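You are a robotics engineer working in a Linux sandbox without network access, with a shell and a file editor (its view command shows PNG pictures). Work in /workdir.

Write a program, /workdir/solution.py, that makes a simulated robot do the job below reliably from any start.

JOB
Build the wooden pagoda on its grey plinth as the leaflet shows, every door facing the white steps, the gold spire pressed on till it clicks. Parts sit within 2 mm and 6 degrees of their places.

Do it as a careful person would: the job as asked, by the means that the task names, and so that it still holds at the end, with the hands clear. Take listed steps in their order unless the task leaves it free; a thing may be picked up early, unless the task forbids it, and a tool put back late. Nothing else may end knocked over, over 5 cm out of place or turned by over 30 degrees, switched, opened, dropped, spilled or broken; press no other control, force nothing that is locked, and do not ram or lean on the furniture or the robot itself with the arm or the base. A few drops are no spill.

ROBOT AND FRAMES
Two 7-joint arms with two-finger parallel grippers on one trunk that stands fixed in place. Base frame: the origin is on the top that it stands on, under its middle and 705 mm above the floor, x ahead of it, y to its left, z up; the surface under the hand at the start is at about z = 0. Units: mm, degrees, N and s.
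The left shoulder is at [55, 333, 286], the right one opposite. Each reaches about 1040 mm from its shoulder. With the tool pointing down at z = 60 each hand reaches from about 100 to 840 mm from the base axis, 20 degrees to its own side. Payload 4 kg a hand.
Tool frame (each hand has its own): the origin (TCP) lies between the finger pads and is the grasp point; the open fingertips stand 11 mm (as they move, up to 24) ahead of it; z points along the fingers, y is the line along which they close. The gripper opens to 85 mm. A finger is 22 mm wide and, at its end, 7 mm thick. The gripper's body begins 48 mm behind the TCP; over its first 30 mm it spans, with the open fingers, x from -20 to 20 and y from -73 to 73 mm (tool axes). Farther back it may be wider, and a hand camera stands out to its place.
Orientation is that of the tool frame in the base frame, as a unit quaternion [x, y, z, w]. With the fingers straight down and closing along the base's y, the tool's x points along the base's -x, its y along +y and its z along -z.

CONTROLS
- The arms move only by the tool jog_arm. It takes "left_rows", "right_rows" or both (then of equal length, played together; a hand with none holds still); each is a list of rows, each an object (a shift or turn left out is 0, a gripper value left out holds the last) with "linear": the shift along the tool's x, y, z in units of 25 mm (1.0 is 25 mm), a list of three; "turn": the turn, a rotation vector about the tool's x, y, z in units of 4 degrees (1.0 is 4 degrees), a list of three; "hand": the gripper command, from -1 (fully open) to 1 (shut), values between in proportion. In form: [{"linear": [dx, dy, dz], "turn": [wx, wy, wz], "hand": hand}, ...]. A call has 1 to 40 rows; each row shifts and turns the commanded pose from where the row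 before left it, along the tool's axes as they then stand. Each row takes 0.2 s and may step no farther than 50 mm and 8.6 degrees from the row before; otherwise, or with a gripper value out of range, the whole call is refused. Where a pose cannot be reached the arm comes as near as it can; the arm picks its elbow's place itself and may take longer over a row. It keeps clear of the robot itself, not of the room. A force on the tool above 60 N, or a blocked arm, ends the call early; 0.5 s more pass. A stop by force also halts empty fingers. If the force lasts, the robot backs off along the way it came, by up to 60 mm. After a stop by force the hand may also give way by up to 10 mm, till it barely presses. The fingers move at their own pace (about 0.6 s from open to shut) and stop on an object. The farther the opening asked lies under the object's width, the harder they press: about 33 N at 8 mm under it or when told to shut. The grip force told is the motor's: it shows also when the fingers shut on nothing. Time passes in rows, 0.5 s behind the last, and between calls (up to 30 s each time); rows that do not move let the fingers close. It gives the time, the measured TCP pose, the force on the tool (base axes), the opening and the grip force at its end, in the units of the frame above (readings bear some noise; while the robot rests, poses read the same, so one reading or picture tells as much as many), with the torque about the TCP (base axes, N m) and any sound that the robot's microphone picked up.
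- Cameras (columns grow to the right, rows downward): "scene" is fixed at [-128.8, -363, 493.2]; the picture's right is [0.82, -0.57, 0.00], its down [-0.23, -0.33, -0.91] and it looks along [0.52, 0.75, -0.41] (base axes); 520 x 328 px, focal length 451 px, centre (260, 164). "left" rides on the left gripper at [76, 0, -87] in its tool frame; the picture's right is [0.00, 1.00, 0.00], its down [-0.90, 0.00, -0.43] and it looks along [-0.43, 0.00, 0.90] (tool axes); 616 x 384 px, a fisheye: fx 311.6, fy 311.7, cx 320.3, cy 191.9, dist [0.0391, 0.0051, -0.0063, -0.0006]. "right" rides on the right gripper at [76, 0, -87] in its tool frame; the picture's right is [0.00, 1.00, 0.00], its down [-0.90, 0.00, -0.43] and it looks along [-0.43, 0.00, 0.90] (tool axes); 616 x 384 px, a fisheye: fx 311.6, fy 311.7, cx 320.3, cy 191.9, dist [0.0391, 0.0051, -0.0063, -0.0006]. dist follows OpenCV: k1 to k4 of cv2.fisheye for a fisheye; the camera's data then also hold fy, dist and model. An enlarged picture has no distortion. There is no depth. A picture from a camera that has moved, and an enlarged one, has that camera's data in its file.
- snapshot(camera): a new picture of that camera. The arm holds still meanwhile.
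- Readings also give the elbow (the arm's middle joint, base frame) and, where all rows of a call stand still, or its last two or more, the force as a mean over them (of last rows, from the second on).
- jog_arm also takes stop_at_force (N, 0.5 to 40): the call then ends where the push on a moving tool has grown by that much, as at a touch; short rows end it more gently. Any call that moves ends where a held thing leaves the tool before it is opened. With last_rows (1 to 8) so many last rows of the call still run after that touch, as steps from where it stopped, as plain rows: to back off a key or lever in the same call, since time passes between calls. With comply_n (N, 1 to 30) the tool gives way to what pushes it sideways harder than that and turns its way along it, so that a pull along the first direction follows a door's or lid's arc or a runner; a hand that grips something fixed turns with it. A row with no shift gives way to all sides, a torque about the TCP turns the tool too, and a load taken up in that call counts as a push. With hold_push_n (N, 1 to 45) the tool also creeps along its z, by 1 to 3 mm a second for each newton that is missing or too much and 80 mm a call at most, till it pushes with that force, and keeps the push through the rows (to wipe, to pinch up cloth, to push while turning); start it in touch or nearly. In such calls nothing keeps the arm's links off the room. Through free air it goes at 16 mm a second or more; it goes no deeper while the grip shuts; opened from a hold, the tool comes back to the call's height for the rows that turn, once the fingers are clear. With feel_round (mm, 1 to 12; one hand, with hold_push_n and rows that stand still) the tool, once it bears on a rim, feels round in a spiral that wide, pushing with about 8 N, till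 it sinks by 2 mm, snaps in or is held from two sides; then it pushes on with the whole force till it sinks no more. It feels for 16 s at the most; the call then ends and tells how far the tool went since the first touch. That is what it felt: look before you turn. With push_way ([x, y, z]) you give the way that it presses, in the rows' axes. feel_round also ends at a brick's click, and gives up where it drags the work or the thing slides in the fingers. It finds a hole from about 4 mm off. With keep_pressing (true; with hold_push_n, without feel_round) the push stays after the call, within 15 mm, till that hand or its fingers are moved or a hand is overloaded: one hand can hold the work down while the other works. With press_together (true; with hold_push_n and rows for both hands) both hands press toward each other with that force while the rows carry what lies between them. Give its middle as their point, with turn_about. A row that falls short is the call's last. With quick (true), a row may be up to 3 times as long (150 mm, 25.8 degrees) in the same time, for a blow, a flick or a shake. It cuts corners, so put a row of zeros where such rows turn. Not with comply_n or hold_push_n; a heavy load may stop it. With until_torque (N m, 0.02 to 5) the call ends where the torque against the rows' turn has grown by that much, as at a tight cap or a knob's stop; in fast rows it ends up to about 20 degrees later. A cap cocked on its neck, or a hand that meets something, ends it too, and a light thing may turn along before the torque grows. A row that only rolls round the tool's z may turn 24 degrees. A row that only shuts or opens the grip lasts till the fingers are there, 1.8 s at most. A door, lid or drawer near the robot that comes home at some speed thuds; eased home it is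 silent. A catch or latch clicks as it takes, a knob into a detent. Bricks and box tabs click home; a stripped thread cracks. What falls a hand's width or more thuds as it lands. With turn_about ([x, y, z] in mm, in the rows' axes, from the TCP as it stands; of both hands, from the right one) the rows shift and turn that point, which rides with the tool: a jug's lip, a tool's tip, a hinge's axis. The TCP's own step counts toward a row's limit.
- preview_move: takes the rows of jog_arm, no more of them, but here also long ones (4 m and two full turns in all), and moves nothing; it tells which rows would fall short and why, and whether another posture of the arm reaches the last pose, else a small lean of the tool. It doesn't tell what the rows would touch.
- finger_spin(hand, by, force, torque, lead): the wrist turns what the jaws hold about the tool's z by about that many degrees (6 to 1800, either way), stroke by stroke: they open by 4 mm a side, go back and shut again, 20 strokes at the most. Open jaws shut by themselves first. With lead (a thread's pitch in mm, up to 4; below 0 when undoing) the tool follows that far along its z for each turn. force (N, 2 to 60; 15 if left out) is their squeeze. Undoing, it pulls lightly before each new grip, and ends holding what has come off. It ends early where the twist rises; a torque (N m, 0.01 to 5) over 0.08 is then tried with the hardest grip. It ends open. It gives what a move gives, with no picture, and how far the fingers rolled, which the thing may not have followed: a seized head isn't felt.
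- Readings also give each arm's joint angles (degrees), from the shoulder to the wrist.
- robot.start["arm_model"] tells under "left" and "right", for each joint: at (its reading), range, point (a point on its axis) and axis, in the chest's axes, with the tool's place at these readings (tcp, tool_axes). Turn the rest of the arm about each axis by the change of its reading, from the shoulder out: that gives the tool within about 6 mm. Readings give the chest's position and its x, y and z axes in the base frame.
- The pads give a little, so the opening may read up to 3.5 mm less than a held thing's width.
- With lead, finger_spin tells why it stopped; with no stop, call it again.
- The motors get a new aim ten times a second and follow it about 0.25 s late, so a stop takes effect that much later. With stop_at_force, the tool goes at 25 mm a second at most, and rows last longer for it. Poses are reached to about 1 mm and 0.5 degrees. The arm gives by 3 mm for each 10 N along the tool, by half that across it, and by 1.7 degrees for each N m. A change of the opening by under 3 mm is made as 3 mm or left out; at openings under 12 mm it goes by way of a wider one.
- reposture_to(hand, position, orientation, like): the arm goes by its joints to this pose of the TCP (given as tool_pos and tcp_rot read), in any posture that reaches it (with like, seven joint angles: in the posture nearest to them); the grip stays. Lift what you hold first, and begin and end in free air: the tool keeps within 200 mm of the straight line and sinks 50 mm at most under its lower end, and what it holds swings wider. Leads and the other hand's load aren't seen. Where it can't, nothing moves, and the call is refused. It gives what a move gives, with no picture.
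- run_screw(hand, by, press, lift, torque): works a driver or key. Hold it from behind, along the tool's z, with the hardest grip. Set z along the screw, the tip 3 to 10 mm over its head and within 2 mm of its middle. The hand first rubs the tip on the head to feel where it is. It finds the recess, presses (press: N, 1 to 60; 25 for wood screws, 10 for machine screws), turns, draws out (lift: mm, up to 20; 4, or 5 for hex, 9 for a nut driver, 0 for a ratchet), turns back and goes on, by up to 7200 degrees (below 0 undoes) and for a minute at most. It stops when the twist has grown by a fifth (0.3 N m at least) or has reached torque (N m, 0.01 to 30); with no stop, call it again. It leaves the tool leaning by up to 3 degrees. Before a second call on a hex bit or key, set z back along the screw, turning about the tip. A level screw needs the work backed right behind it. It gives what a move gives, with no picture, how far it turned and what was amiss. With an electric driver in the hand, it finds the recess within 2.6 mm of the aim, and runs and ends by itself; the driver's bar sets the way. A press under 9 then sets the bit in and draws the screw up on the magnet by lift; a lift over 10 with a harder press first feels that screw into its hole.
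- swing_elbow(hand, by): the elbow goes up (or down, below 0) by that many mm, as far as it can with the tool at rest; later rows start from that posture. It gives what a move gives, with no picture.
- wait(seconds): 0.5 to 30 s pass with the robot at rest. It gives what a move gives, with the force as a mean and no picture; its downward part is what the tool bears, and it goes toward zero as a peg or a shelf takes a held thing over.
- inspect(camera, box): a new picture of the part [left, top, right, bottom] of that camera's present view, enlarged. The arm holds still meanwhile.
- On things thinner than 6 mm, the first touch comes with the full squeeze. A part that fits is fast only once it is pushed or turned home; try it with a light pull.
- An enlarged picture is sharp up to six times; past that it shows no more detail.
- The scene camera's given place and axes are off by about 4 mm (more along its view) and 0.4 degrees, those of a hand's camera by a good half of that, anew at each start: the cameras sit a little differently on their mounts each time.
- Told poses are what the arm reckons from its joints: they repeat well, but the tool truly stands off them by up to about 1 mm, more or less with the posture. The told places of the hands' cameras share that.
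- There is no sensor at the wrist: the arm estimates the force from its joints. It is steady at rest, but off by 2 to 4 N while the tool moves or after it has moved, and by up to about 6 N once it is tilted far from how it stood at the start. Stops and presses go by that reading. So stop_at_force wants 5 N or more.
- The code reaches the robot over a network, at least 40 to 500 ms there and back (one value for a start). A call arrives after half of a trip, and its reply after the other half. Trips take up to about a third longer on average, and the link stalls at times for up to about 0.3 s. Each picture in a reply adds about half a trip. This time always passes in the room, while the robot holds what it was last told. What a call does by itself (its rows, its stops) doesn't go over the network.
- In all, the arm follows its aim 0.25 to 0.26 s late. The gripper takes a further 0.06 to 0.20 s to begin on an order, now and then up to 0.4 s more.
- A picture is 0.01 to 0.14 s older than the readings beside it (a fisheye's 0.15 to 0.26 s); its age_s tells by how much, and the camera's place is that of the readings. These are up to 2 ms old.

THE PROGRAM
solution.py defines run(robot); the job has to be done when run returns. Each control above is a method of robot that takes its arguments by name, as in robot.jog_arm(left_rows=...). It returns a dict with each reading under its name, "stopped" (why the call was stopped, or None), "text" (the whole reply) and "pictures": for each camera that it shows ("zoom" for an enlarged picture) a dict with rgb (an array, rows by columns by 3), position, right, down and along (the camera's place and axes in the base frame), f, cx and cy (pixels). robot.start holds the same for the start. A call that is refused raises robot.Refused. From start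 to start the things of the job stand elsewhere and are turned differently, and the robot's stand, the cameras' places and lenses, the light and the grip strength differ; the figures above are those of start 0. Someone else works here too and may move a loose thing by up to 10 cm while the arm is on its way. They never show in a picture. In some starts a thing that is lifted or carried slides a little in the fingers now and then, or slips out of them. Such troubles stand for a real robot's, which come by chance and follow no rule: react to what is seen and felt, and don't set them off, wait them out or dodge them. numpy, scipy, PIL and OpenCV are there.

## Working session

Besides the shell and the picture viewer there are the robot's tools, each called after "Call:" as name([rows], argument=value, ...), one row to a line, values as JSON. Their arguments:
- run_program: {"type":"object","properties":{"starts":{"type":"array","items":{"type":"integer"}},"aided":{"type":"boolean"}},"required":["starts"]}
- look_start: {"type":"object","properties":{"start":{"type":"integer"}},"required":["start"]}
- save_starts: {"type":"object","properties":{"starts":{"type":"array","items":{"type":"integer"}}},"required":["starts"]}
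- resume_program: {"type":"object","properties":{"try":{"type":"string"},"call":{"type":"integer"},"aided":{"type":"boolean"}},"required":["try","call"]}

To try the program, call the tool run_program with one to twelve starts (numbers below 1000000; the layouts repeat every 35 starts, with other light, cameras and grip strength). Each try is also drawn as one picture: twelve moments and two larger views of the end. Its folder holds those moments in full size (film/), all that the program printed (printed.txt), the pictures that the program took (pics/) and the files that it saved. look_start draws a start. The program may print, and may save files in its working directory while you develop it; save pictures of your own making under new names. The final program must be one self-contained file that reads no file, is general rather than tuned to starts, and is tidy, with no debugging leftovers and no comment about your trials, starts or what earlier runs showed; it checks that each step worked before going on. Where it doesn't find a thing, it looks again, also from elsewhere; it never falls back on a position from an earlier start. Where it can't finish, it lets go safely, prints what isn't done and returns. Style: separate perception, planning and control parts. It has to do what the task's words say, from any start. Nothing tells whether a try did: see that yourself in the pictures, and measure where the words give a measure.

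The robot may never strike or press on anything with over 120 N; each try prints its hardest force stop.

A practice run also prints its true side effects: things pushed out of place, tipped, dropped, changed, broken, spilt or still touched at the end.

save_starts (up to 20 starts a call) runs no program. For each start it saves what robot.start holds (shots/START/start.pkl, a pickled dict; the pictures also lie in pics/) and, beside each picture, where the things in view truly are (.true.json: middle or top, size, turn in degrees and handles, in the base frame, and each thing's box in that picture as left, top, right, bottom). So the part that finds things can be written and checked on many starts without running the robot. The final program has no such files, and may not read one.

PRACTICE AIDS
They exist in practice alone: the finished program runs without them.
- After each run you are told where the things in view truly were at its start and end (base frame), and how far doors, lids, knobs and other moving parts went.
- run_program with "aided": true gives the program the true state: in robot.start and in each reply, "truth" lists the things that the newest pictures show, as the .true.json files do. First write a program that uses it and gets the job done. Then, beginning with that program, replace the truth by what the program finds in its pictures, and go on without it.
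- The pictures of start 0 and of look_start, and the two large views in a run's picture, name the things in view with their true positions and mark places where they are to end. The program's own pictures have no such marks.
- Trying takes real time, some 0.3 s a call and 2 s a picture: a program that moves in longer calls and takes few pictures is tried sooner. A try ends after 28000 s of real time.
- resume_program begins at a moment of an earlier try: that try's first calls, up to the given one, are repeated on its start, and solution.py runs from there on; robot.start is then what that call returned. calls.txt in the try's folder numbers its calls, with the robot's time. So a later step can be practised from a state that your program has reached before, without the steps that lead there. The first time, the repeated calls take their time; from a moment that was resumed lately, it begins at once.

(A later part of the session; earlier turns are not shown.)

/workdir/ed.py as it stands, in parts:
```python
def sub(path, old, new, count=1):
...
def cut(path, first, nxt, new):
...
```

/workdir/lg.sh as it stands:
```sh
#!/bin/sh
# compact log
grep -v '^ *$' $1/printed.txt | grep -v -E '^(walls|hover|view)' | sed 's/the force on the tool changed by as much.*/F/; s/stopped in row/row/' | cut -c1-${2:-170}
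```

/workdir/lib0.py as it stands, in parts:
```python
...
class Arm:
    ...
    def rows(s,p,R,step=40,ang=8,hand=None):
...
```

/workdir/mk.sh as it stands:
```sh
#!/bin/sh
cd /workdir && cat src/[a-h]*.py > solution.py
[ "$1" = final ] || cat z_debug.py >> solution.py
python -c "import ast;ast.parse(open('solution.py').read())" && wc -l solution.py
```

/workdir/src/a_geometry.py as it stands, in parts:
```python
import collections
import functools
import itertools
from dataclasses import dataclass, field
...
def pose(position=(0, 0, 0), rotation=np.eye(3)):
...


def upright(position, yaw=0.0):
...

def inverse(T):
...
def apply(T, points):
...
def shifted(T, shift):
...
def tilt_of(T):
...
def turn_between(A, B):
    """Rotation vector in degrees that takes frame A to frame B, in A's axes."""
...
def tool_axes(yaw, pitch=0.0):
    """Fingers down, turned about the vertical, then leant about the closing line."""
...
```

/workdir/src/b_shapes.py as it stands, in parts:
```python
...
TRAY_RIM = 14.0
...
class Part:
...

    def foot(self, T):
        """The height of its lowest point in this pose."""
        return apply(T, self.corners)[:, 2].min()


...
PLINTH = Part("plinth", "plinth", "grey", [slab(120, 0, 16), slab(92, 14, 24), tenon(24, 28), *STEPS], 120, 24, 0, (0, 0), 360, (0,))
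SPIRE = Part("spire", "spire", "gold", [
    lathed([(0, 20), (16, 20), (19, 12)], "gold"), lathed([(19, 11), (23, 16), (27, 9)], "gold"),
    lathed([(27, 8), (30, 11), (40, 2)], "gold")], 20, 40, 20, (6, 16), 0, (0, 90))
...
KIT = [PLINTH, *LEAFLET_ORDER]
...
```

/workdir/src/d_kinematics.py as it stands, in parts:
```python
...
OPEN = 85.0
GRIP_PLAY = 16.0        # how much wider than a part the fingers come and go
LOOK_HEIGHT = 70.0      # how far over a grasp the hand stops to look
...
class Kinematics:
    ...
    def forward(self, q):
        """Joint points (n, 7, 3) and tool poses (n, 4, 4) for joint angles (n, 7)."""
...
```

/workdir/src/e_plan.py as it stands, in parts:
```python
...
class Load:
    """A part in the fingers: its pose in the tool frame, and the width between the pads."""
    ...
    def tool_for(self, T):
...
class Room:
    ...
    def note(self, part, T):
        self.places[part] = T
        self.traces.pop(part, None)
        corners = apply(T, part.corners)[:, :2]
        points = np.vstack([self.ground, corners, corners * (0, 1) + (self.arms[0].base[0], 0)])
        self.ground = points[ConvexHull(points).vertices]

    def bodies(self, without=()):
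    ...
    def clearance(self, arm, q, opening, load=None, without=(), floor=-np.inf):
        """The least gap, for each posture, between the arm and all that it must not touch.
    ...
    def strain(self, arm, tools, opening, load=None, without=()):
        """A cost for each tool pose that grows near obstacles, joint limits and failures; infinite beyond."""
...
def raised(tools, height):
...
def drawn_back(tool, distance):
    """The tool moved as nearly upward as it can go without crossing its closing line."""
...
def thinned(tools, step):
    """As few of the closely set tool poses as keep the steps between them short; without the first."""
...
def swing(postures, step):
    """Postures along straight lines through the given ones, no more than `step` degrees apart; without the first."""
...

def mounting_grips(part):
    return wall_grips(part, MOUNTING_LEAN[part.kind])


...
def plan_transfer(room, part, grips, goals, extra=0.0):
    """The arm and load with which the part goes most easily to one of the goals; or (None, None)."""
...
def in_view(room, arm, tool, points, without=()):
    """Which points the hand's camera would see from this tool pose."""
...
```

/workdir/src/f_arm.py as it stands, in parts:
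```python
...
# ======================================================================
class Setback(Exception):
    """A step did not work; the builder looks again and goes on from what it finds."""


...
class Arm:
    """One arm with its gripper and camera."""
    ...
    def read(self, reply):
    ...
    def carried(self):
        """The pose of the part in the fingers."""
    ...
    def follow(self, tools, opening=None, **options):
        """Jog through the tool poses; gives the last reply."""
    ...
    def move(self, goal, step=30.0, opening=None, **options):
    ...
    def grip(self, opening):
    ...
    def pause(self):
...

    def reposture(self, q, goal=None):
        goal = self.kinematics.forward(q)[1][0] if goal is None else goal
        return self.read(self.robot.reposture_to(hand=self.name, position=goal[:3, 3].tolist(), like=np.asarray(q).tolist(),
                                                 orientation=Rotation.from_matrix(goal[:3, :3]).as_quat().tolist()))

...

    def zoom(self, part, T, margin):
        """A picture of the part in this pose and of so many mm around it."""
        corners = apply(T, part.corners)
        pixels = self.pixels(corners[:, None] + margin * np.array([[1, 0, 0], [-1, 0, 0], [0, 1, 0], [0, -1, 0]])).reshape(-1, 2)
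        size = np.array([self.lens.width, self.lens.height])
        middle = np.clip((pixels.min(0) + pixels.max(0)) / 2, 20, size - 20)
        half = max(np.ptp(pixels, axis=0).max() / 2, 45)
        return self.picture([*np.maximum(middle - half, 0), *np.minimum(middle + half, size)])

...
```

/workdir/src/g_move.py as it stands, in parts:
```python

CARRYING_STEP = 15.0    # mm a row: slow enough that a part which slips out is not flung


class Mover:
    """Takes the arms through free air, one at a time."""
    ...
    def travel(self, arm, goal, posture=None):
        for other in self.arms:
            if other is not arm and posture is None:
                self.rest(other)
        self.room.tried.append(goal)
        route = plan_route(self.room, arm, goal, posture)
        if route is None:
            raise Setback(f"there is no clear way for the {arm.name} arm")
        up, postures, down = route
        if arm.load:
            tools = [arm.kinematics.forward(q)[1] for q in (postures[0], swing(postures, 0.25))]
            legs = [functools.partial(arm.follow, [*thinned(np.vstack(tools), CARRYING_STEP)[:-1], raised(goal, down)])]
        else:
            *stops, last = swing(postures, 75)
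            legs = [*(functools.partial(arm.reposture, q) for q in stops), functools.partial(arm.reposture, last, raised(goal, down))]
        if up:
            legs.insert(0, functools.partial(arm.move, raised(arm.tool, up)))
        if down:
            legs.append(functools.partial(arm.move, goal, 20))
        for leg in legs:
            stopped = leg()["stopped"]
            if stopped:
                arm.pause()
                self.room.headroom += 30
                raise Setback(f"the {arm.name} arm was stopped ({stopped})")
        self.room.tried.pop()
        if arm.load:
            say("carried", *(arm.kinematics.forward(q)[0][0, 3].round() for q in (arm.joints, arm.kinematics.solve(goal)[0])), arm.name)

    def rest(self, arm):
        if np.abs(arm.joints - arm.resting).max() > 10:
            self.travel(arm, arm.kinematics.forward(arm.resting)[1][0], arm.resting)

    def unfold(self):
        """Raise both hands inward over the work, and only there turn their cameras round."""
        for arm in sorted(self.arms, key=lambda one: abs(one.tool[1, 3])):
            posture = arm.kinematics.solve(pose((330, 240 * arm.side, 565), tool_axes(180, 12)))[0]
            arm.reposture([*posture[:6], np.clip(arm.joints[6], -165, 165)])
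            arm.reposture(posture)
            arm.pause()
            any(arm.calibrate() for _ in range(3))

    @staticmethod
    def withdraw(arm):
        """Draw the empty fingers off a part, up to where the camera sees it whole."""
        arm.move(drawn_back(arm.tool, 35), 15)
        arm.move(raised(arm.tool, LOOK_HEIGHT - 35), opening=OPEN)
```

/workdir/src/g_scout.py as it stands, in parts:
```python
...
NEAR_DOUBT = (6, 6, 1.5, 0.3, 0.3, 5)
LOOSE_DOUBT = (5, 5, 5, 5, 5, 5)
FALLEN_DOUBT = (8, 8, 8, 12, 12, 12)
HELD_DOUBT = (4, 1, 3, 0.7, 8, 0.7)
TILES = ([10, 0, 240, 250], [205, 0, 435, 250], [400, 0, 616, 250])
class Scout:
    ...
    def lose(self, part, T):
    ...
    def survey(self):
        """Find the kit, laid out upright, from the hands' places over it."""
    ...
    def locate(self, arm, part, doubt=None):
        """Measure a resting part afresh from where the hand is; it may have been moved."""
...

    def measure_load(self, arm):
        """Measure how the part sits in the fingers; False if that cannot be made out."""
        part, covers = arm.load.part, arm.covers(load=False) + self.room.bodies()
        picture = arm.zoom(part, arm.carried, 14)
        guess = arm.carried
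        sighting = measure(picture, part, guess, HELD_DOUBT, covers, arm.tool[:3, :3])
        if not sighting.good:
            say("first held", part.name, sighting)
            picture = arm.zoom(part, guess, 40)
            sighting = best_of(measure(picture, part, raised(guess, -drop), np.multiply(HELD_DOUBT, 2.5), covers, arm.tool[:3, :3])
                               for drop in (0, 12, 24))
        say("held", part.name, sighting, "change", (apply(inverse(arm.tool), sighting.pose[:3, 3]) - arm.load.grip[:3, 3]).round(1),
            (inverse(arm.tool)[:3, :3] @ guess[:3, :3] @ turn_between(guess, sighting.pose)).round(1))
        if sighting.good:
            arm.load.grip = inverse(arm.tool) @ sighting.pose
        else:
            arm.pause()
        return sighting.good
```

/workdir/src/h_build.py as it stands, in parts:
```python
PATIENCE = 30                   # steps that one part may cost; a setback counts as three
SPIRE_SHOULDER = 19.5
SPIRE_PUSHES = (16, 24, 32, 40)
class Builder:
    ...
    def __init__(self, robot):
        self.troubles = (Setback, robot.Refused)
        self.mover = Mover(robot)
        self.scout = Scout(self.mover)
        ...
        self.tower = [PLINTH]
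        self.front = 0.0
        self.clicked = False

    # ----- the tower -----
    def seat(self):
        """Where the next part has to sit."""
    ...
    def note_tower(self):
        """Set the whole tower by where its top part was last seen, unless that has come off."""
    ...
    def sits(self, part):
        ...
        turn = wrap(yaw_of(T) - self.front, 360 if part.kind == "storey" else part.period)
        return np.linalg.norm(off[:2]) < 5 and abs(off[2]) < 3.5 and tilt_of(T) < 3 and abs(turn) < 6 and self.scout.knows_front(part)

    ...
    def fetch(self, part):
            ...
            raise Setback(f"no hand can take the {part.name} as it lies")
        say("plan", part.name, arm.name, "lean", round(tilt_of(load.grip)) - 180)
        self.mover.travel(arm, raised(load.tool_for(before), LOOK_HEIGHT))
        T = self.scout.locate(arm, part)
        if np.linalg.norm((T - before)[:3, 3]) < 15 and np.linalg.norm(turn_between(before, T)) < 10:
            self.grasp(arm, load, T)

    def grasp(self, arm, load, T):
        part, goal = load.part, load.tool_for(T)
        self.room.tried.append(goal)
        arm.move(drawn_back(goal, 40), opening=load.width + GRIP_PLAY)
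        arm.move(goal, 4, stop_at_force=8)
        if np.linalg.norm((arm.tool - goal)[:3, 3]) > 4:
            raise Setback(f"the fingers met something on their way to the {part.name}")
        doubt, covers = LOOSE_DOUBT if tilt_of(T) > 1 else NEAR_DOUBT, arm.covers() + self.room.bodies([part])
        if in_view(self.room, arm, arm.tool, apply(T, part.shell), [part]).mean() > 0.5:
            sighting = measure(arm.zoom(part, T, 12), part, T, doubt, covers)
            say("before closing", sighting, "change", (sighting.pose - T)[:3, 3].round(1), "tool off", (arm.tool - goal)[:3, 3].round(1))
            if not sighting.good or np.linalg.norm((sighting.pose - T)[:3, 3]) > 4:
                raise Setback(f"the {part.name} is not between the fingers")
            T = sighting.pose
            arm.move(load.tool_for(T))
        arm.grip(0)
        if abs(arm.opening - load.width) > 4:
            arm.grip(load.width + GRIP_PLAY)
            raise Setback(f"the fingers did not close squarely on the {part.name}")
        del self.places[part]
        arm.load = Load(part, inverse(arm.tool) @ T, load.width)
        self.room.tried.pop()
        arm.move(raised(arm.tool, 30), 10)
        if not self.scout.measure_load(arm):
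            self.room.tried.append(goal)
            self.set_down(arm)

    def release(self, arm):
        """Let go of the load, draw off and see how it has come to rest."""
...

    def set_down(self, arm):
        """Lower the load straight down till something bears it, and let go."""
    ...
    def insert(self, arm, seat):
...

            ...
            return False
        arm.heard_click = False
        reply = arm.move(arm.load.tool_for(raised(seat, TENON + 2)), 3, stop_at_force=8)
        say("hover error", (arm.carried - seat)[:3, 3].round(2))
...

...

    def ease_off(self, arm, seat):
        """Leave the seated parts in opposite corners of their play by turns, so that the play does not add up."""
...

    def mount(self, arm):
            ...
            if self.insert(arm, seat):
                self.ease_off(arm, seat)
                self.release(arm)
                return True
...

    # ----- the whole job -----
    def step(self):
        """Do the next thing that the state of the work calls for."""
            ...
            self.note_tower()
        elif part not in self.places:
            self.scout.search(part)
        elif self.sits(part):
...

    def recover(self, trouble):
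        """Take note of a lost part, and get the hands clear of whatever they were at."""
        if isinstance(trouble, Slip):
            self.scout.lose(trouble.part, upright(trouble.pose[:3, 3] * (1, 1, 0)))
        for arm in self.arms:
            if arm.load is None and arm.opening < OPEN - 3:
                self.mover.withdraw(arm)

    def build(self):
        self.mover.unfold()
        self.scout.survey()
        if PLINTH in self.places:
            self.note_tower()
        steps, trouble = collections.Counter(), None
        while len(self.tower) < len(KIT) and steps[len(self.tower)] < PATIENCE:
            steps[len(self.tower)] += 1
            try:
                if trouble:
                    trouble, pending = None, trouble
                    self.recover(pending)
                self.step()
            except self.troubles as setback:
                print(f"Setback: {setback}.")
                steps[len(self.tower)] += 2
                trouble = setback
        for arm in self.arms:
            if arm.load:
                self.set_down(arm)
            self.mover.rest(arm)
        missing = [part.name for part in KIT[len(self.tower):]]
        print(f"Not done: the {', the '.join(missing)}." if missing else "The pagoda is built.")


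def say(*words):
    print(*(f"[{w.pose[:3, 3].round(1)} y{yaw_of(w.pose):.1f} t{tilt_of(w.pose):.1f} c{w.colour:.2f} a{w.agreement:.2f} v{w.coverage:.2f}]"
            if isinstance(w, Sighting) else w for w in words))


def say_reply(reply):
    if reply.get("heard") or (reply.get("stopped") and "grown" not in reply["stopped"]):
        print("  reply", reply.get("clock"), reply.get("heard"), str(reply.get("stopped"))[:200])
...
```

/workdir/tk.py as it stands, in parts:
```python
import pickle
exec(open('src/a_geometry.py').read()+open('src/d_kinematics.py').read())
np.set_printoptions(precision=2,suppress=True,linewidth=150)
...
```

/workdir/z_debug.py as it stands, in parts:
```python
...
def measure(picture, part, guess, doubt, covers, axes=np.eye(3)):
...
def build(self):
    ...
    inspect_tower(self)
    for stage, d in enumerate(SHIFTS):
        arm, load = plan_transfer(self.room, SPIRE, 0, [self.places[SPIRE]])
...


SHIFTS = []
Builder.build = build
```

```bash
cd /workdir && python - <<'E'
from ed import *
import re
sub('src/a_geometry.py','import collections\n','import collections\nimport contextlib\n')
sub('src/b_shapes.py','''    def foot(self, T):
        """The height of its lowest point in this pose."""
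        return apply(T, self.corners)[:, 2].min()''','''    def at(self, T):
        """Its corners in this pose."""
        return apply(T, self.corners)

    def foot(self, T):
        """The height of its lowest point in this pose."""
        return self.at(T)[:, 2].min()''')
for f in ['c2_find','e_plan','g_scout','h_build']:
    s=open(f'src/{f}.py').read()
    s=s.replace('apply(T, part.corners)','part.at(T)')
    s=re.sub(r'arm\.zoom\(part, ([\w.]+), (\d+)\)',r'arm.zoom(part.at(\1), \2)',s)
    open(f'src/{f}.py','w').write(s)
sub('src/f_arm.py','''    def zoom(self, part, T, margin):
        """A picture of the part in this pose and of so many mm around it."""
        corners = apply(T, part.corners)
        pixels = self.pixels(corners[:, None] + margin * np.array([[1, 0, 0], [-1, 0, 0], [0, 1, 0], [0, -1, 0]])).reshape(-1, 2)''',
'''    def zoom(self, points, margin):
        """A picture of the points and of so many mm around them."""
        around = margin * np.array([[1, 0, 0], [-1, 0, 0], [0, 1, 0], [0, -1, 0]])
        pixels = self.pixels(points[:, None] + around).reshape(-1, 2)''')
sub('src/f_arm.py','''    def reposture(self, q, goal=None):
        goal = self.kinematics.forward(q)[1][0] if goal is None else goal
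''','''    def sweep(self, first, last, goal=None):
        """Swing from one posture to another: by the joints if the hand is empty, else slowly by rows."""
        if not self.load:
            with contextlib.suppress(self.robot.Refused):
                return self.reposture(last, goal)
        tools = thinned(self.kinematics.forward(np.vstack([first, swing([first, last], 0.25)]))[1], CARRYING_STEP)
        return self.follow(tools if goal is None else [*tools[:-1], goal])

    def reposture(self, q, goal=None):
        goal = self.kinematics.forward(q)[1][0] if goal is None else goal
''')
sub('src/f_arm.py','''class Setback(Exception):''','''CARRYING_STEP = 15.0    # mm a row: slow enough that a part which slips out is not flung


class Setback(Exception):''')
sub('src/g_move.py','''CARRYING_STEP = 15.0    # mm a row: slow enough that a part which slips out is not flung


''','')
cut('src/g_move.py','        if route is None:','        if up:','''        if route is None:
            if posture is None:
                self.rest(arm)
            raise Setback(f"there is no clear way for the {arm.name} arm")
        up, postures, down = route
        stops = [postures[0], *swing(postures, 360 if arm.load else 75)]
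        legs = [functools.partial(arm.sweep, *pair) for pair in zip(stops, stops[1:-1])]
        legs.append(functools.partial(arm.sweep, *stops[-2:], raised(goal, down)))
''')
cut('src/g_move.py','        if arm.load:\n            say("carried"','\n    def rest','')
open('src/e_plan.py','a').write('''

def plan_opposite_views(room, foot):
    """An arm, and two tool poses from which it sees the whole tower from opposite sides; or (None, [])."""
    pairs = np.array([[upright(foot, yaw + side) @ pose((distance, 0, 275), tool_axes(180)) for side in (0, 180)]
                      for yaw in range(0, 180, 15) for distance in (100, 70)])
    costs = np.array([room.strain(arm, pairs.reshape(-1, 4, 4), OPEN).reshape(-1, 2).sum(1) for arm in room.arms])
    arm, pair = np.unravel_index(costs.argmin(), costs.shape)
    return (room.arms[arm], pairs[pair]) if np.isfinite(costs.min()) else (None, [])
''')
sub('src/g_scout.py','HELD_DOUBT','PLUMB_DOUBT = (3, 3, 1.5, 0, 0, 3)\nHELD_DOUBT')
sub('src/g_scout.py','''    def measure_load(self''','''    def measure_offset(self, arm, top):
        """How far the tower's top stands off the plinth's axis, as one picture shows it."""
        picture = arm.zoom(np.vstack([part.at(self.places[part]) for part in (PLINTH, top)]), 5)
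        low, high = (measure(picture, part, self.places[part], PLUMB_DOUBT, arm.covers() + self.room.bodies([part]))
                     for part in (PLINTH, top))
        say("offset", low, high)
        if min(low.agreement, high.agreement) < 0.65:
            raise Setback("the tower's lean could not be made out")
        return (high.pose - low.pose)[:3, 3] * (1, 1, 0)

    def measure_load(self''')
h='src/h_build.py'
sub(h,'''SPIRE_SHOULDER''','''PLUMB_CHECKS = 4
PLUMB_LIMIT = 1.0               # how far the top may stand off the axis
SPIRE_SHOULDER''')
sub(h,'''        self.clicked = False
''','''        self.clicked = False
        self.plumb_checks = PLUMB_CHECKS
''')
sub(h,'np.linalg.norm(off[:2]) < 5 and','np.linalg.norm(off[:2]) < 18 and')
cut(h,'        say("plan"','    def release','''        say("plan", part.name, arm.name, "lean", round(tilt_of(load.grip)) - 180)
        if self.grasp(arm, load) is not None:
            arm.move(raised(arm.tool, 30), 10)
            if not self.scout.measure_load(arm):
                self.room.tried.append(load.tool_for(before))
                self.set_down(arm)

    def grasp(self, arm, load):
        """Close the fingers on a part; gives its pose just before, or None if it has been moved."""
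        part, before = load.part, self.places[load.part]
        self.mover.travel(arm, raised(load.tool_for(before), LOOK_HEIGHT))
        T = self.scout.locate(arm, part)
        if np.linalg.norm((T - before)[:3, 3]) > 15 or np.linalg.norm(turn_between(before, T)) > 10:
            return None
        goal = load.tool_for(T)
        self.room.tried.append(goal)
        arm.move(drawn_back(goal, 40), opening=load.width + GRIP_PLAY)
        arm.move(goal, 4, stop_at_force=8)
        if np.linalg.norm((arm.tool - goal)[:3, 3]) > 4:
            raise Setback(f"the fingers met something on their way to the {part.name}")
        if in_view(self.room, arm, arm.tool, apply(T, part.shell), [part]).mean() > 0.5:
            T = self.scout.measure_between_fingers(arm, part)
            arm.move(load.tool_for(T))
        arm.grip(0)
        if abs(arm.opening - load.width) > 4:
            arm.grip(load.width + GRIP_PLAY)
            raise Setback(f"the fingers did not close squarely on the {part.name}")
        del self.places[part]
        arm.load, arm.heard_click = Load(part, inverse(arm.tool) @ T, load.width), False
        self.room.tried.pop()
        return T

''')
sub('src/g_scout.py','''    def measure_offset(self''','''    def measure_between_fingers(self, arm, part):
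        """The pose of a part that the open fingers stand round."""
        T, covers = self.places[part], arm.covers() + self.room.bodies([part])
        sighting = measure(arm.zoom(part.at(T), 12), part, T, LOOSE_DOUBT if tilt_of(T) > 1 else NEAR_DOUBT, covers)
        say("before closing", sighting, "change", (sighting.pose - T)[:3, 3].round(1))
        if not sighting.good or np.linalg.norm((sighting.pose - T)[:3, 3]) > 4:
            raise Setback(f"the {part.name} is not between the fingers")
        return sighting.pose

    def measure_offset(self''')
sub(h,'''        arm.heard_click = False
        reply =''','''        reply =''')
cut(h,'    def ease_off','    def mount','''    @staticmethod
    def slide_to(arm, point):
        """Shift a seated load sideways within the play of the joints under it."""
        for _ in range(3):
            shift = (point - arm.carried[:3, 3]) * (1, 1, 0)
            if np.linalg.norm(shift) > 0.35:
                arm.move(shifted(arm.tool, shift))
        say("slid", ((arm.carried[:3, 3] - point)).round(1))

''')
sub(h,'''                self.ease_off(arm, seat)
''','''                arm.move(arm.load.tool_for(raised(seat, arm.carried[2, 3] - seat[2, 3] + 1)))
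''')
sub(h,'''    # ----- the whole job -----
''','''    def plumb(self):
        """Measure how far the play of the joints has set the top off the axis, and shift it back."""
        self.plumb_checks -= 1
        top, offsets = self.tower[-1], []
        arm, views = plan_opposite_views(self.room, self.places[PLINTH][:3, 3])
        for view in views:
            self.mover.travel(arm, view)
            arm.pause()
            self.scout.locate(arm, top)
            self.note_tower()
            offsets.append(self.scout.measure_offset(arm, top))
        offset = sum(offsets, np.zeros(3)) / 2
        say("PLUMB", offset.round(1))
        if np.linalg.norm(offset) < PLUMB_LIMIT:
            self.plumb_checks = 0
            return
        arm, load = plan_transfer(self.room, top, mounting_grips(top), [self.places[top]])
        T = self.grasp(arm, load) if arm else None
        if T is not None:
            self.tower.pop()
            if self.scout.measure_load(arm):
                self.slide_to(arm, T[:3, 3] - offset)
            self.release(arm)

    # ----- the whole job -----
''')
sub(h,'''        elif part not in self.places:
''','''        elif part is SPIRE and self.plumb_checks:
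            self.plumb()
        elif part not in self.places:
''')
cut(h,'    def recover','\n\ndef say(','''    def recover(self, trouble):
        """Take note of a lost part, and get the hands clear of whatever they were at."""
        if isinstance(trouble, Slip):
            self.scout.lose(trouble.part, upright(trouble.pose[:3, 3] * (1, 1, 0)))
        for arm in self.arms:
            if arm.load and arm.load.part is SPIRE and arm.heard_click:
                self.clicked = True
                self.release(arm)
            elif arm.load:
                self.scout.measure_load(arm)
                if self.room.clearance(arm, arm.joints[None], arm.opening, arm.load, floor=TRAY_RIM)[0] < 12:
                    arm.move(raised(arm.tool, 25), 10)
            elif arm.opening < OPEN - 3:
                self.mover.withdraw(arm)

    def finish(self):
        """Set down what is still held, and take the hands away."""
        for arm in self.arms:
            if arm.load:
                with contextlib.suppress(*self.troubles):
                    self.set_down(arm)
        for arm in self.arms * 2:
            with contextlib.suppress(*self.troubles):
                self.mover.rest(arm)
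        missing = [part.name for part in KIT[len(self.tower):]]
        print(f"Not done: the {', the '.join(missing)}." if missing else "The pagoda is built.")

    def build(self):
        self.mover.unfold()
        self.scout.survey()
        if PLINTH in self.places:
            self.note_tower()
        steps, trouble = collections.Counter(), None
        while len(self.tower) < len(KIT) and steps[len(self.tower)] < PATIENCE:
            steps[len(self.tower)] += 1
            try:
                if trouble:
                    trouble, pending = None, trouble
                    self.recover(pending)
                self.step()
            except self.troubles as setback:
                print(f"Setback: {setback}.")
                steps[len(self.tower)] += 2
                trouble = setback
        self.finish()
''')
cut('z_debug.py','    for stage, d in enumerate(SHIFTS):','Builder.build = build','\n\n')
E
./mk.sh; grep -n 'zoom(' src/*.py | cut -c1-150; tail -12 z_debug.py
```

```text
1886 solution.py
src/f_arm.py:114:    def zoom(self, points, margin):
src/g_scout.py:65:            picture = arm.zoom(part.at(T), 25)
src/g_scout.py:101:            picture, covers = arm.zoom(part.at(T), 20), arm.covers() + self.room.bodies()
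src/g_scout.py:135:        picture = arm.zoom(part.at(guess), 14)
src/g_scout.py:141:            for _, T in candidates(arm.zoom(part.at(guess), 130), part, [guess], covers)[:3]:
src/g_scout.py:142:                picture = arm.zoom(part.at(T), 20)
src/g_scout.py:180:        sighting = measure(arm.zoom(part.at(T), 12), part, T, LOOSE_DOUBT if tilt_of(T) > 1 else NEAR_DOUBT, covers)
src/g_scout.py:188:        picture = arm.zoom(np.vstack([part.at(self.places[part]) for part in (PLINTH, top)]), 5)
src/g_scout.py:199:        picture = arm.zoom(part.at(arm.carried), 14)
src/g_scout.py:204:            picture = arm.zoom(part.at(guess), 40)
        pic = arm.picture([*(px.min(0) - 8).clip(0), *np.minimum(px.max(0) + 8, (616, 384))])
        pickle.dump(dict(stage=stage, n=pic.number, eye=pic.eye, white=pic.white, tool=pic.tool, yaw=yaw, arm=arm.name, places=[self.places[p] for p in KIT]), open("final.pkl", "ab"))


def build(self):
    _rest_all(self)
    if len(self.tower) < len(KIT):
        return
    inspect_tower(self)


Builder.build = build
```

```bash
cd /workdir && cat >> z_debug.py <<'E'

_follow, _dropped, _rng = Arm.follow, set(), np.random.default_rng()
DROP_RATE = 0.015


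def follow(self, tools, opening=None, **options):
    if self.load and not options and "truth" in self.robot.start and self.load.part not in _dropped and DROP_PARTS in self.load.part.name:
        hits = np.flatnonzero(_rng.uniform(size=len(tools)) < DROP_RATE * ((self.tool[:3, 3] - tools[-1][:3, 3])[:2] ** 2).sum() ** 0.05)
        if len(hits) and (tools[hits[0]] @ self.load.grip)[2, 3] > 30 and np.linalg.norm((tools[-1] - self.tool)[:3, 3]) > 8:
            _dropped.add(self.load.part)
            _follow(self, tools[:hits[0] + 1])
            load, self.load = self.load, None
            self.grip(load.width + 12)
            self.load = load
            say("TEST DROP")
            self.grip(0)
    return _follow(self, tools, opening, **options)


DROP_PARTS = ""
Arm.follow = follow
E
sed -i 's/DROP_RATE \* ((self.tool\[:3, 3\] - tools\[-1\]\[:3, 3\])\[:2\] \*\* 2).sum() \*\* 0.05/DROP_RATE/; s/^DROP_RATE = 0.015/DROP_RATE = 0.025/' z_debug.py; ./mk.sh
cat > ev.sh <<'E'
#!/bin/sh
# events of runs
for d in "$@"; do echo "== $d"; grep -E '^(Setback|SLIP|aside|confirm|PLUMB|slid|Not done|The pagoda|Traceback|[A-Za-z]*Error|cpu)' $d/printed.txt | grep -v 'slipped out' | cut -c1-120 | uniq -c | sed 's/^ *1 //' | head -${N:-40}; done
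E
chmod +x ev.sh
```

```text
1907 solution.py
```

Call:
run_program(starts=[26,62,63,64], aided=true)

```text
start 26: the program ran to its end; ended at 839 s after 442 calls; force stops 0; side effects: none; picture: runs/023_start26/film.png
truly, at the start (base frame, mm): pagoda plinth middle [334.0, -63.0, 17.0], turned 148.0 degrees; large pagoda storey middle [196.0, 204.0, 28.0], turned -23.0 degrees; large pagoda roof middle [303.0, 302.0, 24.0], turned -97.0 degrees; medium pagoda storey middle [257.0, -212.0, 28.0], turned -173.0 degrees; medium pagoda roof middle [356.0, -253.0, 24.0], turned -94.0 degrees; small pagoda storey middle [256.0, -296.0, 28.0], turned -105.0 degrees; small pagoda roof middle [291.0, 172.0, 24.0], turned -95.0 degrees; pagoda spire middle [204.0, 300.0, 26.0], turned -103.0 degrees; teal fish ball middle [478.0, 284.0, 52.0], turned -90.0 degrees; green and orange spiky ball middle [579.0, 269.0, 59.0], turned 11.0 degrees; pink and blue spiky ball middle [535.0, 369.0, 59.0], turned 13.0 degrees; clear scalloped dish middle [531.0, 308.0, 15.0], turned -90.0 degrees; grey plush raccoon middle [719.0, 226.0, 90.0]; leaflet middle [582.0, -120.0, 133.0], turned -88.0 degrees; red plush dog middle [717.0, 406.0, 103.0]; wooden play tray middle [257.0, 246.0, 7.0], turned -103.0 degrees
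truly, at the end (base frame, mm): pagoda plinth middle [334.0, -63.0, 17.0], turned 148.0 degrees; large pagoda storey middle [332.0, -67.0, 46.0], turned 148.0 degrees; large pagoda roof middle [332.0, -67.0, 76.0], turned -122.0 degrees; medium pagoda storey middle [332.0, -67.0, 106.0], turned 148.0 degrees; medium pagoda roof middle [332.0, -66.0, 136.0], turned -32.0 degrees; small pagoda storey middle [332.0, -66.0, 166.0], turned 148.0 degrees; small pagoda roof middle [332.0, -66.0, 196.0], turned -122.0 degrees; pagoda spire middle [332.0, -66.0, 226.0], turned 177.0 degrees; leaflet middle [582.0, -120.0, 133.0], turned -88.0 degrees; wooden play tray middle [312.0, -253.0, 7.0], turned -91.0 degrees; yellow stacking ring middle [500.0, -425.0, 61.0], turned -90.0 degrees; green stacking ring middle [365.0, -415.0, 9.0], turned -90.0 degrees; orange stacking ring middle [500.0, -425.0, 43.0], turned -90.0 degrees; red stacking ring middle [500.0, -425.0, 25.0], turned -90.0 degrees; ring stacker middle [500.0, -425.0, 72.0], turned -90.0 degrees
13]
felt [0.99 2.91 3.03]
held spire [[332.3 -63.7 206.5] y-152.0 t2.7 c0.97 a1.00 v0.73] change [-1.2  0.1  0.1] [-0.2 -3.1  0. ]
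  reply 795.2 snap stopped in row 11 (right hand): the force on the tool changed by as much as was asked; the commanded pose now lies on the row's line, as far along as the tool got
pressed 16 [0.5  2.86 1.05] 15.7
located spire [[332.  -64.7 207.2] y-152.3 t0.7 c0.92 a0.94 v1.00] change [0.6 1.5 1.6]
SEATED spire [0.  1.6 3. ] -30.2
The pagoda is built.
cpu 144

start 62: the program ran to its end; ended at 1159 s after 531 calls; force stops 0; side effects: none; picture: runs/023_start62/film.png
truly, at the start (base frame, mm): pagoda plinth middle [278.0, -56.0, 17.0], turned 147.0 degrees; large pagoda storey middle [242.0, 189.0, 28.0], turned -2.0 degrees; large pagoda roof middle [306.0, 319.0, 24.0], turned -76.0 degrees; medium pagoda storey middle [245.0, -229.0, 28.0], turned -163.0 degrees; medium pagoda roof middle [350.0, -254.0, 24.0], turned -84.0 degrees; small pagoda storey middle [258.0, -312.0, 28.0], turned -95.0 degrees; small pagoda roof middle [342.0, 193.0, 24.0], turned -74.0 degrees; pagoda spire middle [215.0, 281.0, 26.0], turned -82.0 degrees; teal fish ball middle [478.0, 284.0, 52.0], turned -90.0 degrees; leaflet middle [590.0, -84.0, 133.0], turned -89.0 degrees; green and orange spiky ball middle [579.0, 269.0, 59.0], turned 11.0 degrees; pink and blue spiky ball middle [535.0, 369.0, 59.0], turned 13.0 degrees; wooden play tray middle [284.0, 250.0, 7.0], turned -82.0 degrees; clear scalloped dish middle [531.0, 308.0, 15.0], turned -90.0 degrees; grey plush raccoon middle [719.0, 226.0, 90.0]; wooden play tray middle [306.0, -260.0, 7.0], turned -81.0 degrees
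truly, at the end (base frame, mm): pagoda plinth middle [278.0, -57.0, 17.0], turned 147.0 degrees; large pagoda storey middle [276.0, -60.0, 46.0], turned 147.0 degrees; large pagoda roof middle [276.0, -60.0, 76.0], turned -33.0 degrees; medium pagoda storey middle [276.0, -60.0, 106.0], turned 146.0 degrees; medium pagoda roof middle [276.0, -60.0, 136.0], turned -34.0 degrees; small pagoda storey middle [277.0, -60.0, 166.0], turned 146.0 degrees; small pagoda roof middle [277.0, -60.0, 196.0], turned -34.0 degrees; pagoda spire middle [239.0, 198.0, 16.0], turned 117.0 degrees; curtain middle [532.0, 544.0, 681.0], its own corners [[800.0, 584.0, 9.0], [304.0, 438.0, 9.0], [340.0, 454.0, 1655.0], [793.0, 585.0, 1655.0]], 2% lying open
truly, parts that move: top grey drawer slides from 0 (shut) to 296 (open) mm: 0 at the start, 0 to 0 on the way, 0 at the end; middle grey drawer slides from 0 (shut) to 296 (open) mm: 0 at the start, 0 to 0 on the way, 0 at the end; left birch drawer slides from 0 (shut) to 304 (open) mm: 0 at the start, 0 to 0 on the way, 0 at the end
 -0. -0.]
Setback: there is no place for the spire.
held spire [[225.3 183.7  45.2] y101.2 t91.5 c0.86 a0.99 v0.71] change [ 0.  0. -0.] [-0.  0. -0.]
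Setback: there is no place for the spire.
  reply 1150.7 None stopped in row 16 (right hand): the force on the tool changed by as much as was asked; the commanded pose now lies on the row's line, as far along as the tool got
located spire [[220.9 189.6  15.1] y103.9 t89.0 c0.88 a0.99 v1.00] change [-2.3  4.1 -1.7]
Not done: the spire.
cpu 587

start 63: the program ran to its end; ended at 712 s after 347 calls; force stops 0; side effects: none; picture: runs/023_start63/film.png
truly, at the start (base frame, mm): pagoda plinth middle [261.0, 364.0, 17.0], turned 111.0 degrees; large pagoda storey middle [238.0, 598.0, 28.0], turned -3.0 degrees; large pagoda roof middle [306.0, 727.0, 24.0], turned -77.0 degrees; medium pagoda storey middle [252.0, 219.0, 28.0], turned -174.0 degrees; medium pagoda roof middle [351.0, 176.0, 24.0], turned -95.0 degrees; small pagoda storey middle [250.0, 135.0, 28.0], turned -106.0 degrees; small pagoda roof middle [338.0, 600.0, 24.0], turned -75.0 degrees; pagoda spire middle [213.0, 691.0, 26.0], turned -83.0 degrees; teal fish ball middle [478.0, 734.0, 52.0], turned -90.0 degrees; yellow stacking ring middle [500.0, 25.0, 61.0], turned -90.0 degrees; orange stacking ring middle [500.0, 25.0, 43.0], turned -90.0 degrees; green and orange spiky ball middle [579.0, 719.0, 59.0], turned 11.0 degrees; shape sorter lid middle [463.0, -165.0, 89.0], turned to -0.0 degrees (shut 0.0, open 115.0); green stacking ring middle [365.0, 35.0, 9.0], turned -90.0 degrees; red stacking ring middle [500.0, 25.0, 25.0], turned -90.0 degrees; ring stacker middle [500.0, 25.0, 72.0], turned -90.0 degrees
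truly, at the end (base frame, mm): pagoda plinth middle [260.0, 364.0, 17.0], turned 112.0 degrees; large pagoda storey middle [256.0, 362.0, 46.0], turned 112.0 degrees; large pagoda roof middle [255.0, 361.0, 76.0], turned -69.0 degrees; medium pagoda storey middle [255.0, 362.0, 106.0], turned 111.0 degrees; medium pagoda roof middle [255.0, 362.0, 136.0], turned -69.0 degrees; small pagoda storey middle [255.0, 362.0, 166.0], turned 111.0 degrees; small pagoda roof middle [254.0, 362.0, 196.0], turned -69.0 degrees; pagoda spire middle [254.0, 362.0, 226.0], turned -159.0 degrees; wooden play tray middle [307.0, 177.0, 7.0], turned -92.0 degrees; leaflet middle [538.0, 313.0, 133.0], turned -92.0 degrees; green stacking ring middle [365.0, 35.0, 9.0], turned -90.0 degrees; yellow stacking ring middle [500.0, 25.0, 61.0], turned -90.0 degrees; orange stacking ring middle [500.0, 25.0, 43.0], turned -90.0 degrees; blue stacking ring middle [285.0, -20.0, 9.0], turned -90.0 degrees; red stacking ring middle [500.0, 25.0, 25.0], turned -90.0 degrees; ring stacker middle [500.0, 25.0, 72.0], turned -90.0 degrees
truly, parts that move: shape sorter lid turns from 0 (shut) to 115 (open) degrees: -0 at the start, -0 to -0 on the way, -0 at the end; top grey drawer slides from 0 (shut) to 296 (open) mm: 0 at the start, 0 to 0 on the way, 0 at the end; middle grey drawer slides from 0 (shut) to 296 (open) mm: 0 at the start, 0 to 0 on the way, 0 at the end
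s much as was asked; the commanded pose now lies on the row's line, as far along as the tool got
lowered spire [0.81 0.03 2.44]
  reply 668.0 snap stopped in row 12 (left hand): the force on the tool changed by as much as was asked; the commanded pose now lies on the row's line, as far along as the tool got
pressed 16 [ 2.3   0.29 -1.25] 15.6
located spire [[253.8 362.1 208. ] y-70.3 t0.7 c0.91 a0.94 v1.00] change [0.6 0.1 3.6]
SEATED spire [-0.4  0.   3.6] -0.4
The pagoda is built.
cpu 110

start 64: the program ran to its end; ended at 924 s after 447 calls; force stops 6, the hardest at 80 N; side effects: dish was pushed out of place; picture: runs/023_start64/film.png
truly, at the start (base frame, mm): pagoda plinth middle [215.0, 335.0, 17.0], turned 170.0 degrees; large pagoda storey middle [189.0, 557.0, 28.0], turned -3.0 degrees; large pagoda roof middle [256.0, 686.0, 24.0], turned -77.0 degrees; medium pagoda storey middle [187.0, 165.0, 28.0], turned -172.0 degrees; medium pagoda roof middle [287.0, 125.0, 24.0], turned -93.0 degrees; small pagoda storey middle [187.0, 81.0, 28.0], turned -104.0 degrees; small pagoda roof middle [289.0, 559.0, 24.0], turned -75.0 degrees; pagoda spire middle [164.0, 650.0, 26.0], turned -83.0 degrees; yellow stacking ring middle [450.0, -25.0, 61.0], turned -90.0 degrees; orange stacking ring middle [450.0, -25.0, 43.0], turned -90.0 degrees; red stacking ring middle [450.0, -25.0, 25.0], turned -90.0 degrees; green stacking ring middle [315.0, -15.0, 9.0], turned -90.0 degrees; ring stacker middle [450.0, -25.0, 72.0], turned -90.0 degrees; wooden play tray middle [243.0, 125.0, 7.0], turned -90.0 degrees; leaflet middle [495.0, 275.0, 133.0], turned -98.0 degrees; blue stacking ring middle [235.0, -70.0, 9.0], turned -90.0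 degrees
truly, at the end (base frame, mm): pagoda plinth middle [168.0, 342.0, 17.0], turned -162.0 degrees; large pagoda storey middle [170.0, 337.0, 46.0], turned -162.0 degrees; large pagoda roof middle [170.0, 338.0, 76.0], turned -72.0 degrees; medium pagoda storey middle [170.0, 338.0, 106.0], turned -162.0 degrees; medium pagoda roof middle [171.0, 337.0, 136.0], turned -73.0 degrees; small pagoda storey middle [171.0, 337.0, 166.0], turned -163.0 degrees; small pagoda roof middle [171.0, 338.0, 196.0], turned -73.0 degrees; pagoda spire middle [-28.0, 610.0, 16.0], turned -86.0 degrees
truly, parts that move: top grey drawer slides from 0 (shut) to 296 (open) mm: 0 at the start, 0 to 0 on the way, 0 at the end; shape sorter lid turns from 0 (shut) to 115 (open) degrees: -0 at the start, -0 to -0 on the way, -0 at the end
re [[472.  966.2   6.2] y169.1 t43.4 c0.35 a0.53 v1.00]
lead 0.44 spire [[310.5 118.3  21.3] y-149.6 t115.4 c0.33 a0.28 v1.00]
lead 0.62 spire [[391.7  33.6 202.4] y-179.9 t8.4 c0.62 a0.42 v1.00]
lead 0.56 spire [[487.9 128.  206.2] y111.7 t33.1 c0.49 a0.40 v1.00]
lead 0.45 spire [[367.5 704.5 205. ] y71.1 t22.1 c0.40 a0.31 v1.00]
lead 0.89 spire [[-52.8 615.3   8.2] y90.3 t93.5 c0.87 a0.99 v0.87]
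confirm spire [[-49.1 609.1  13.8] y89.5 t90.4 c0.93 a0.98 v1.00]
Not done: the spire.
cpu 355
```

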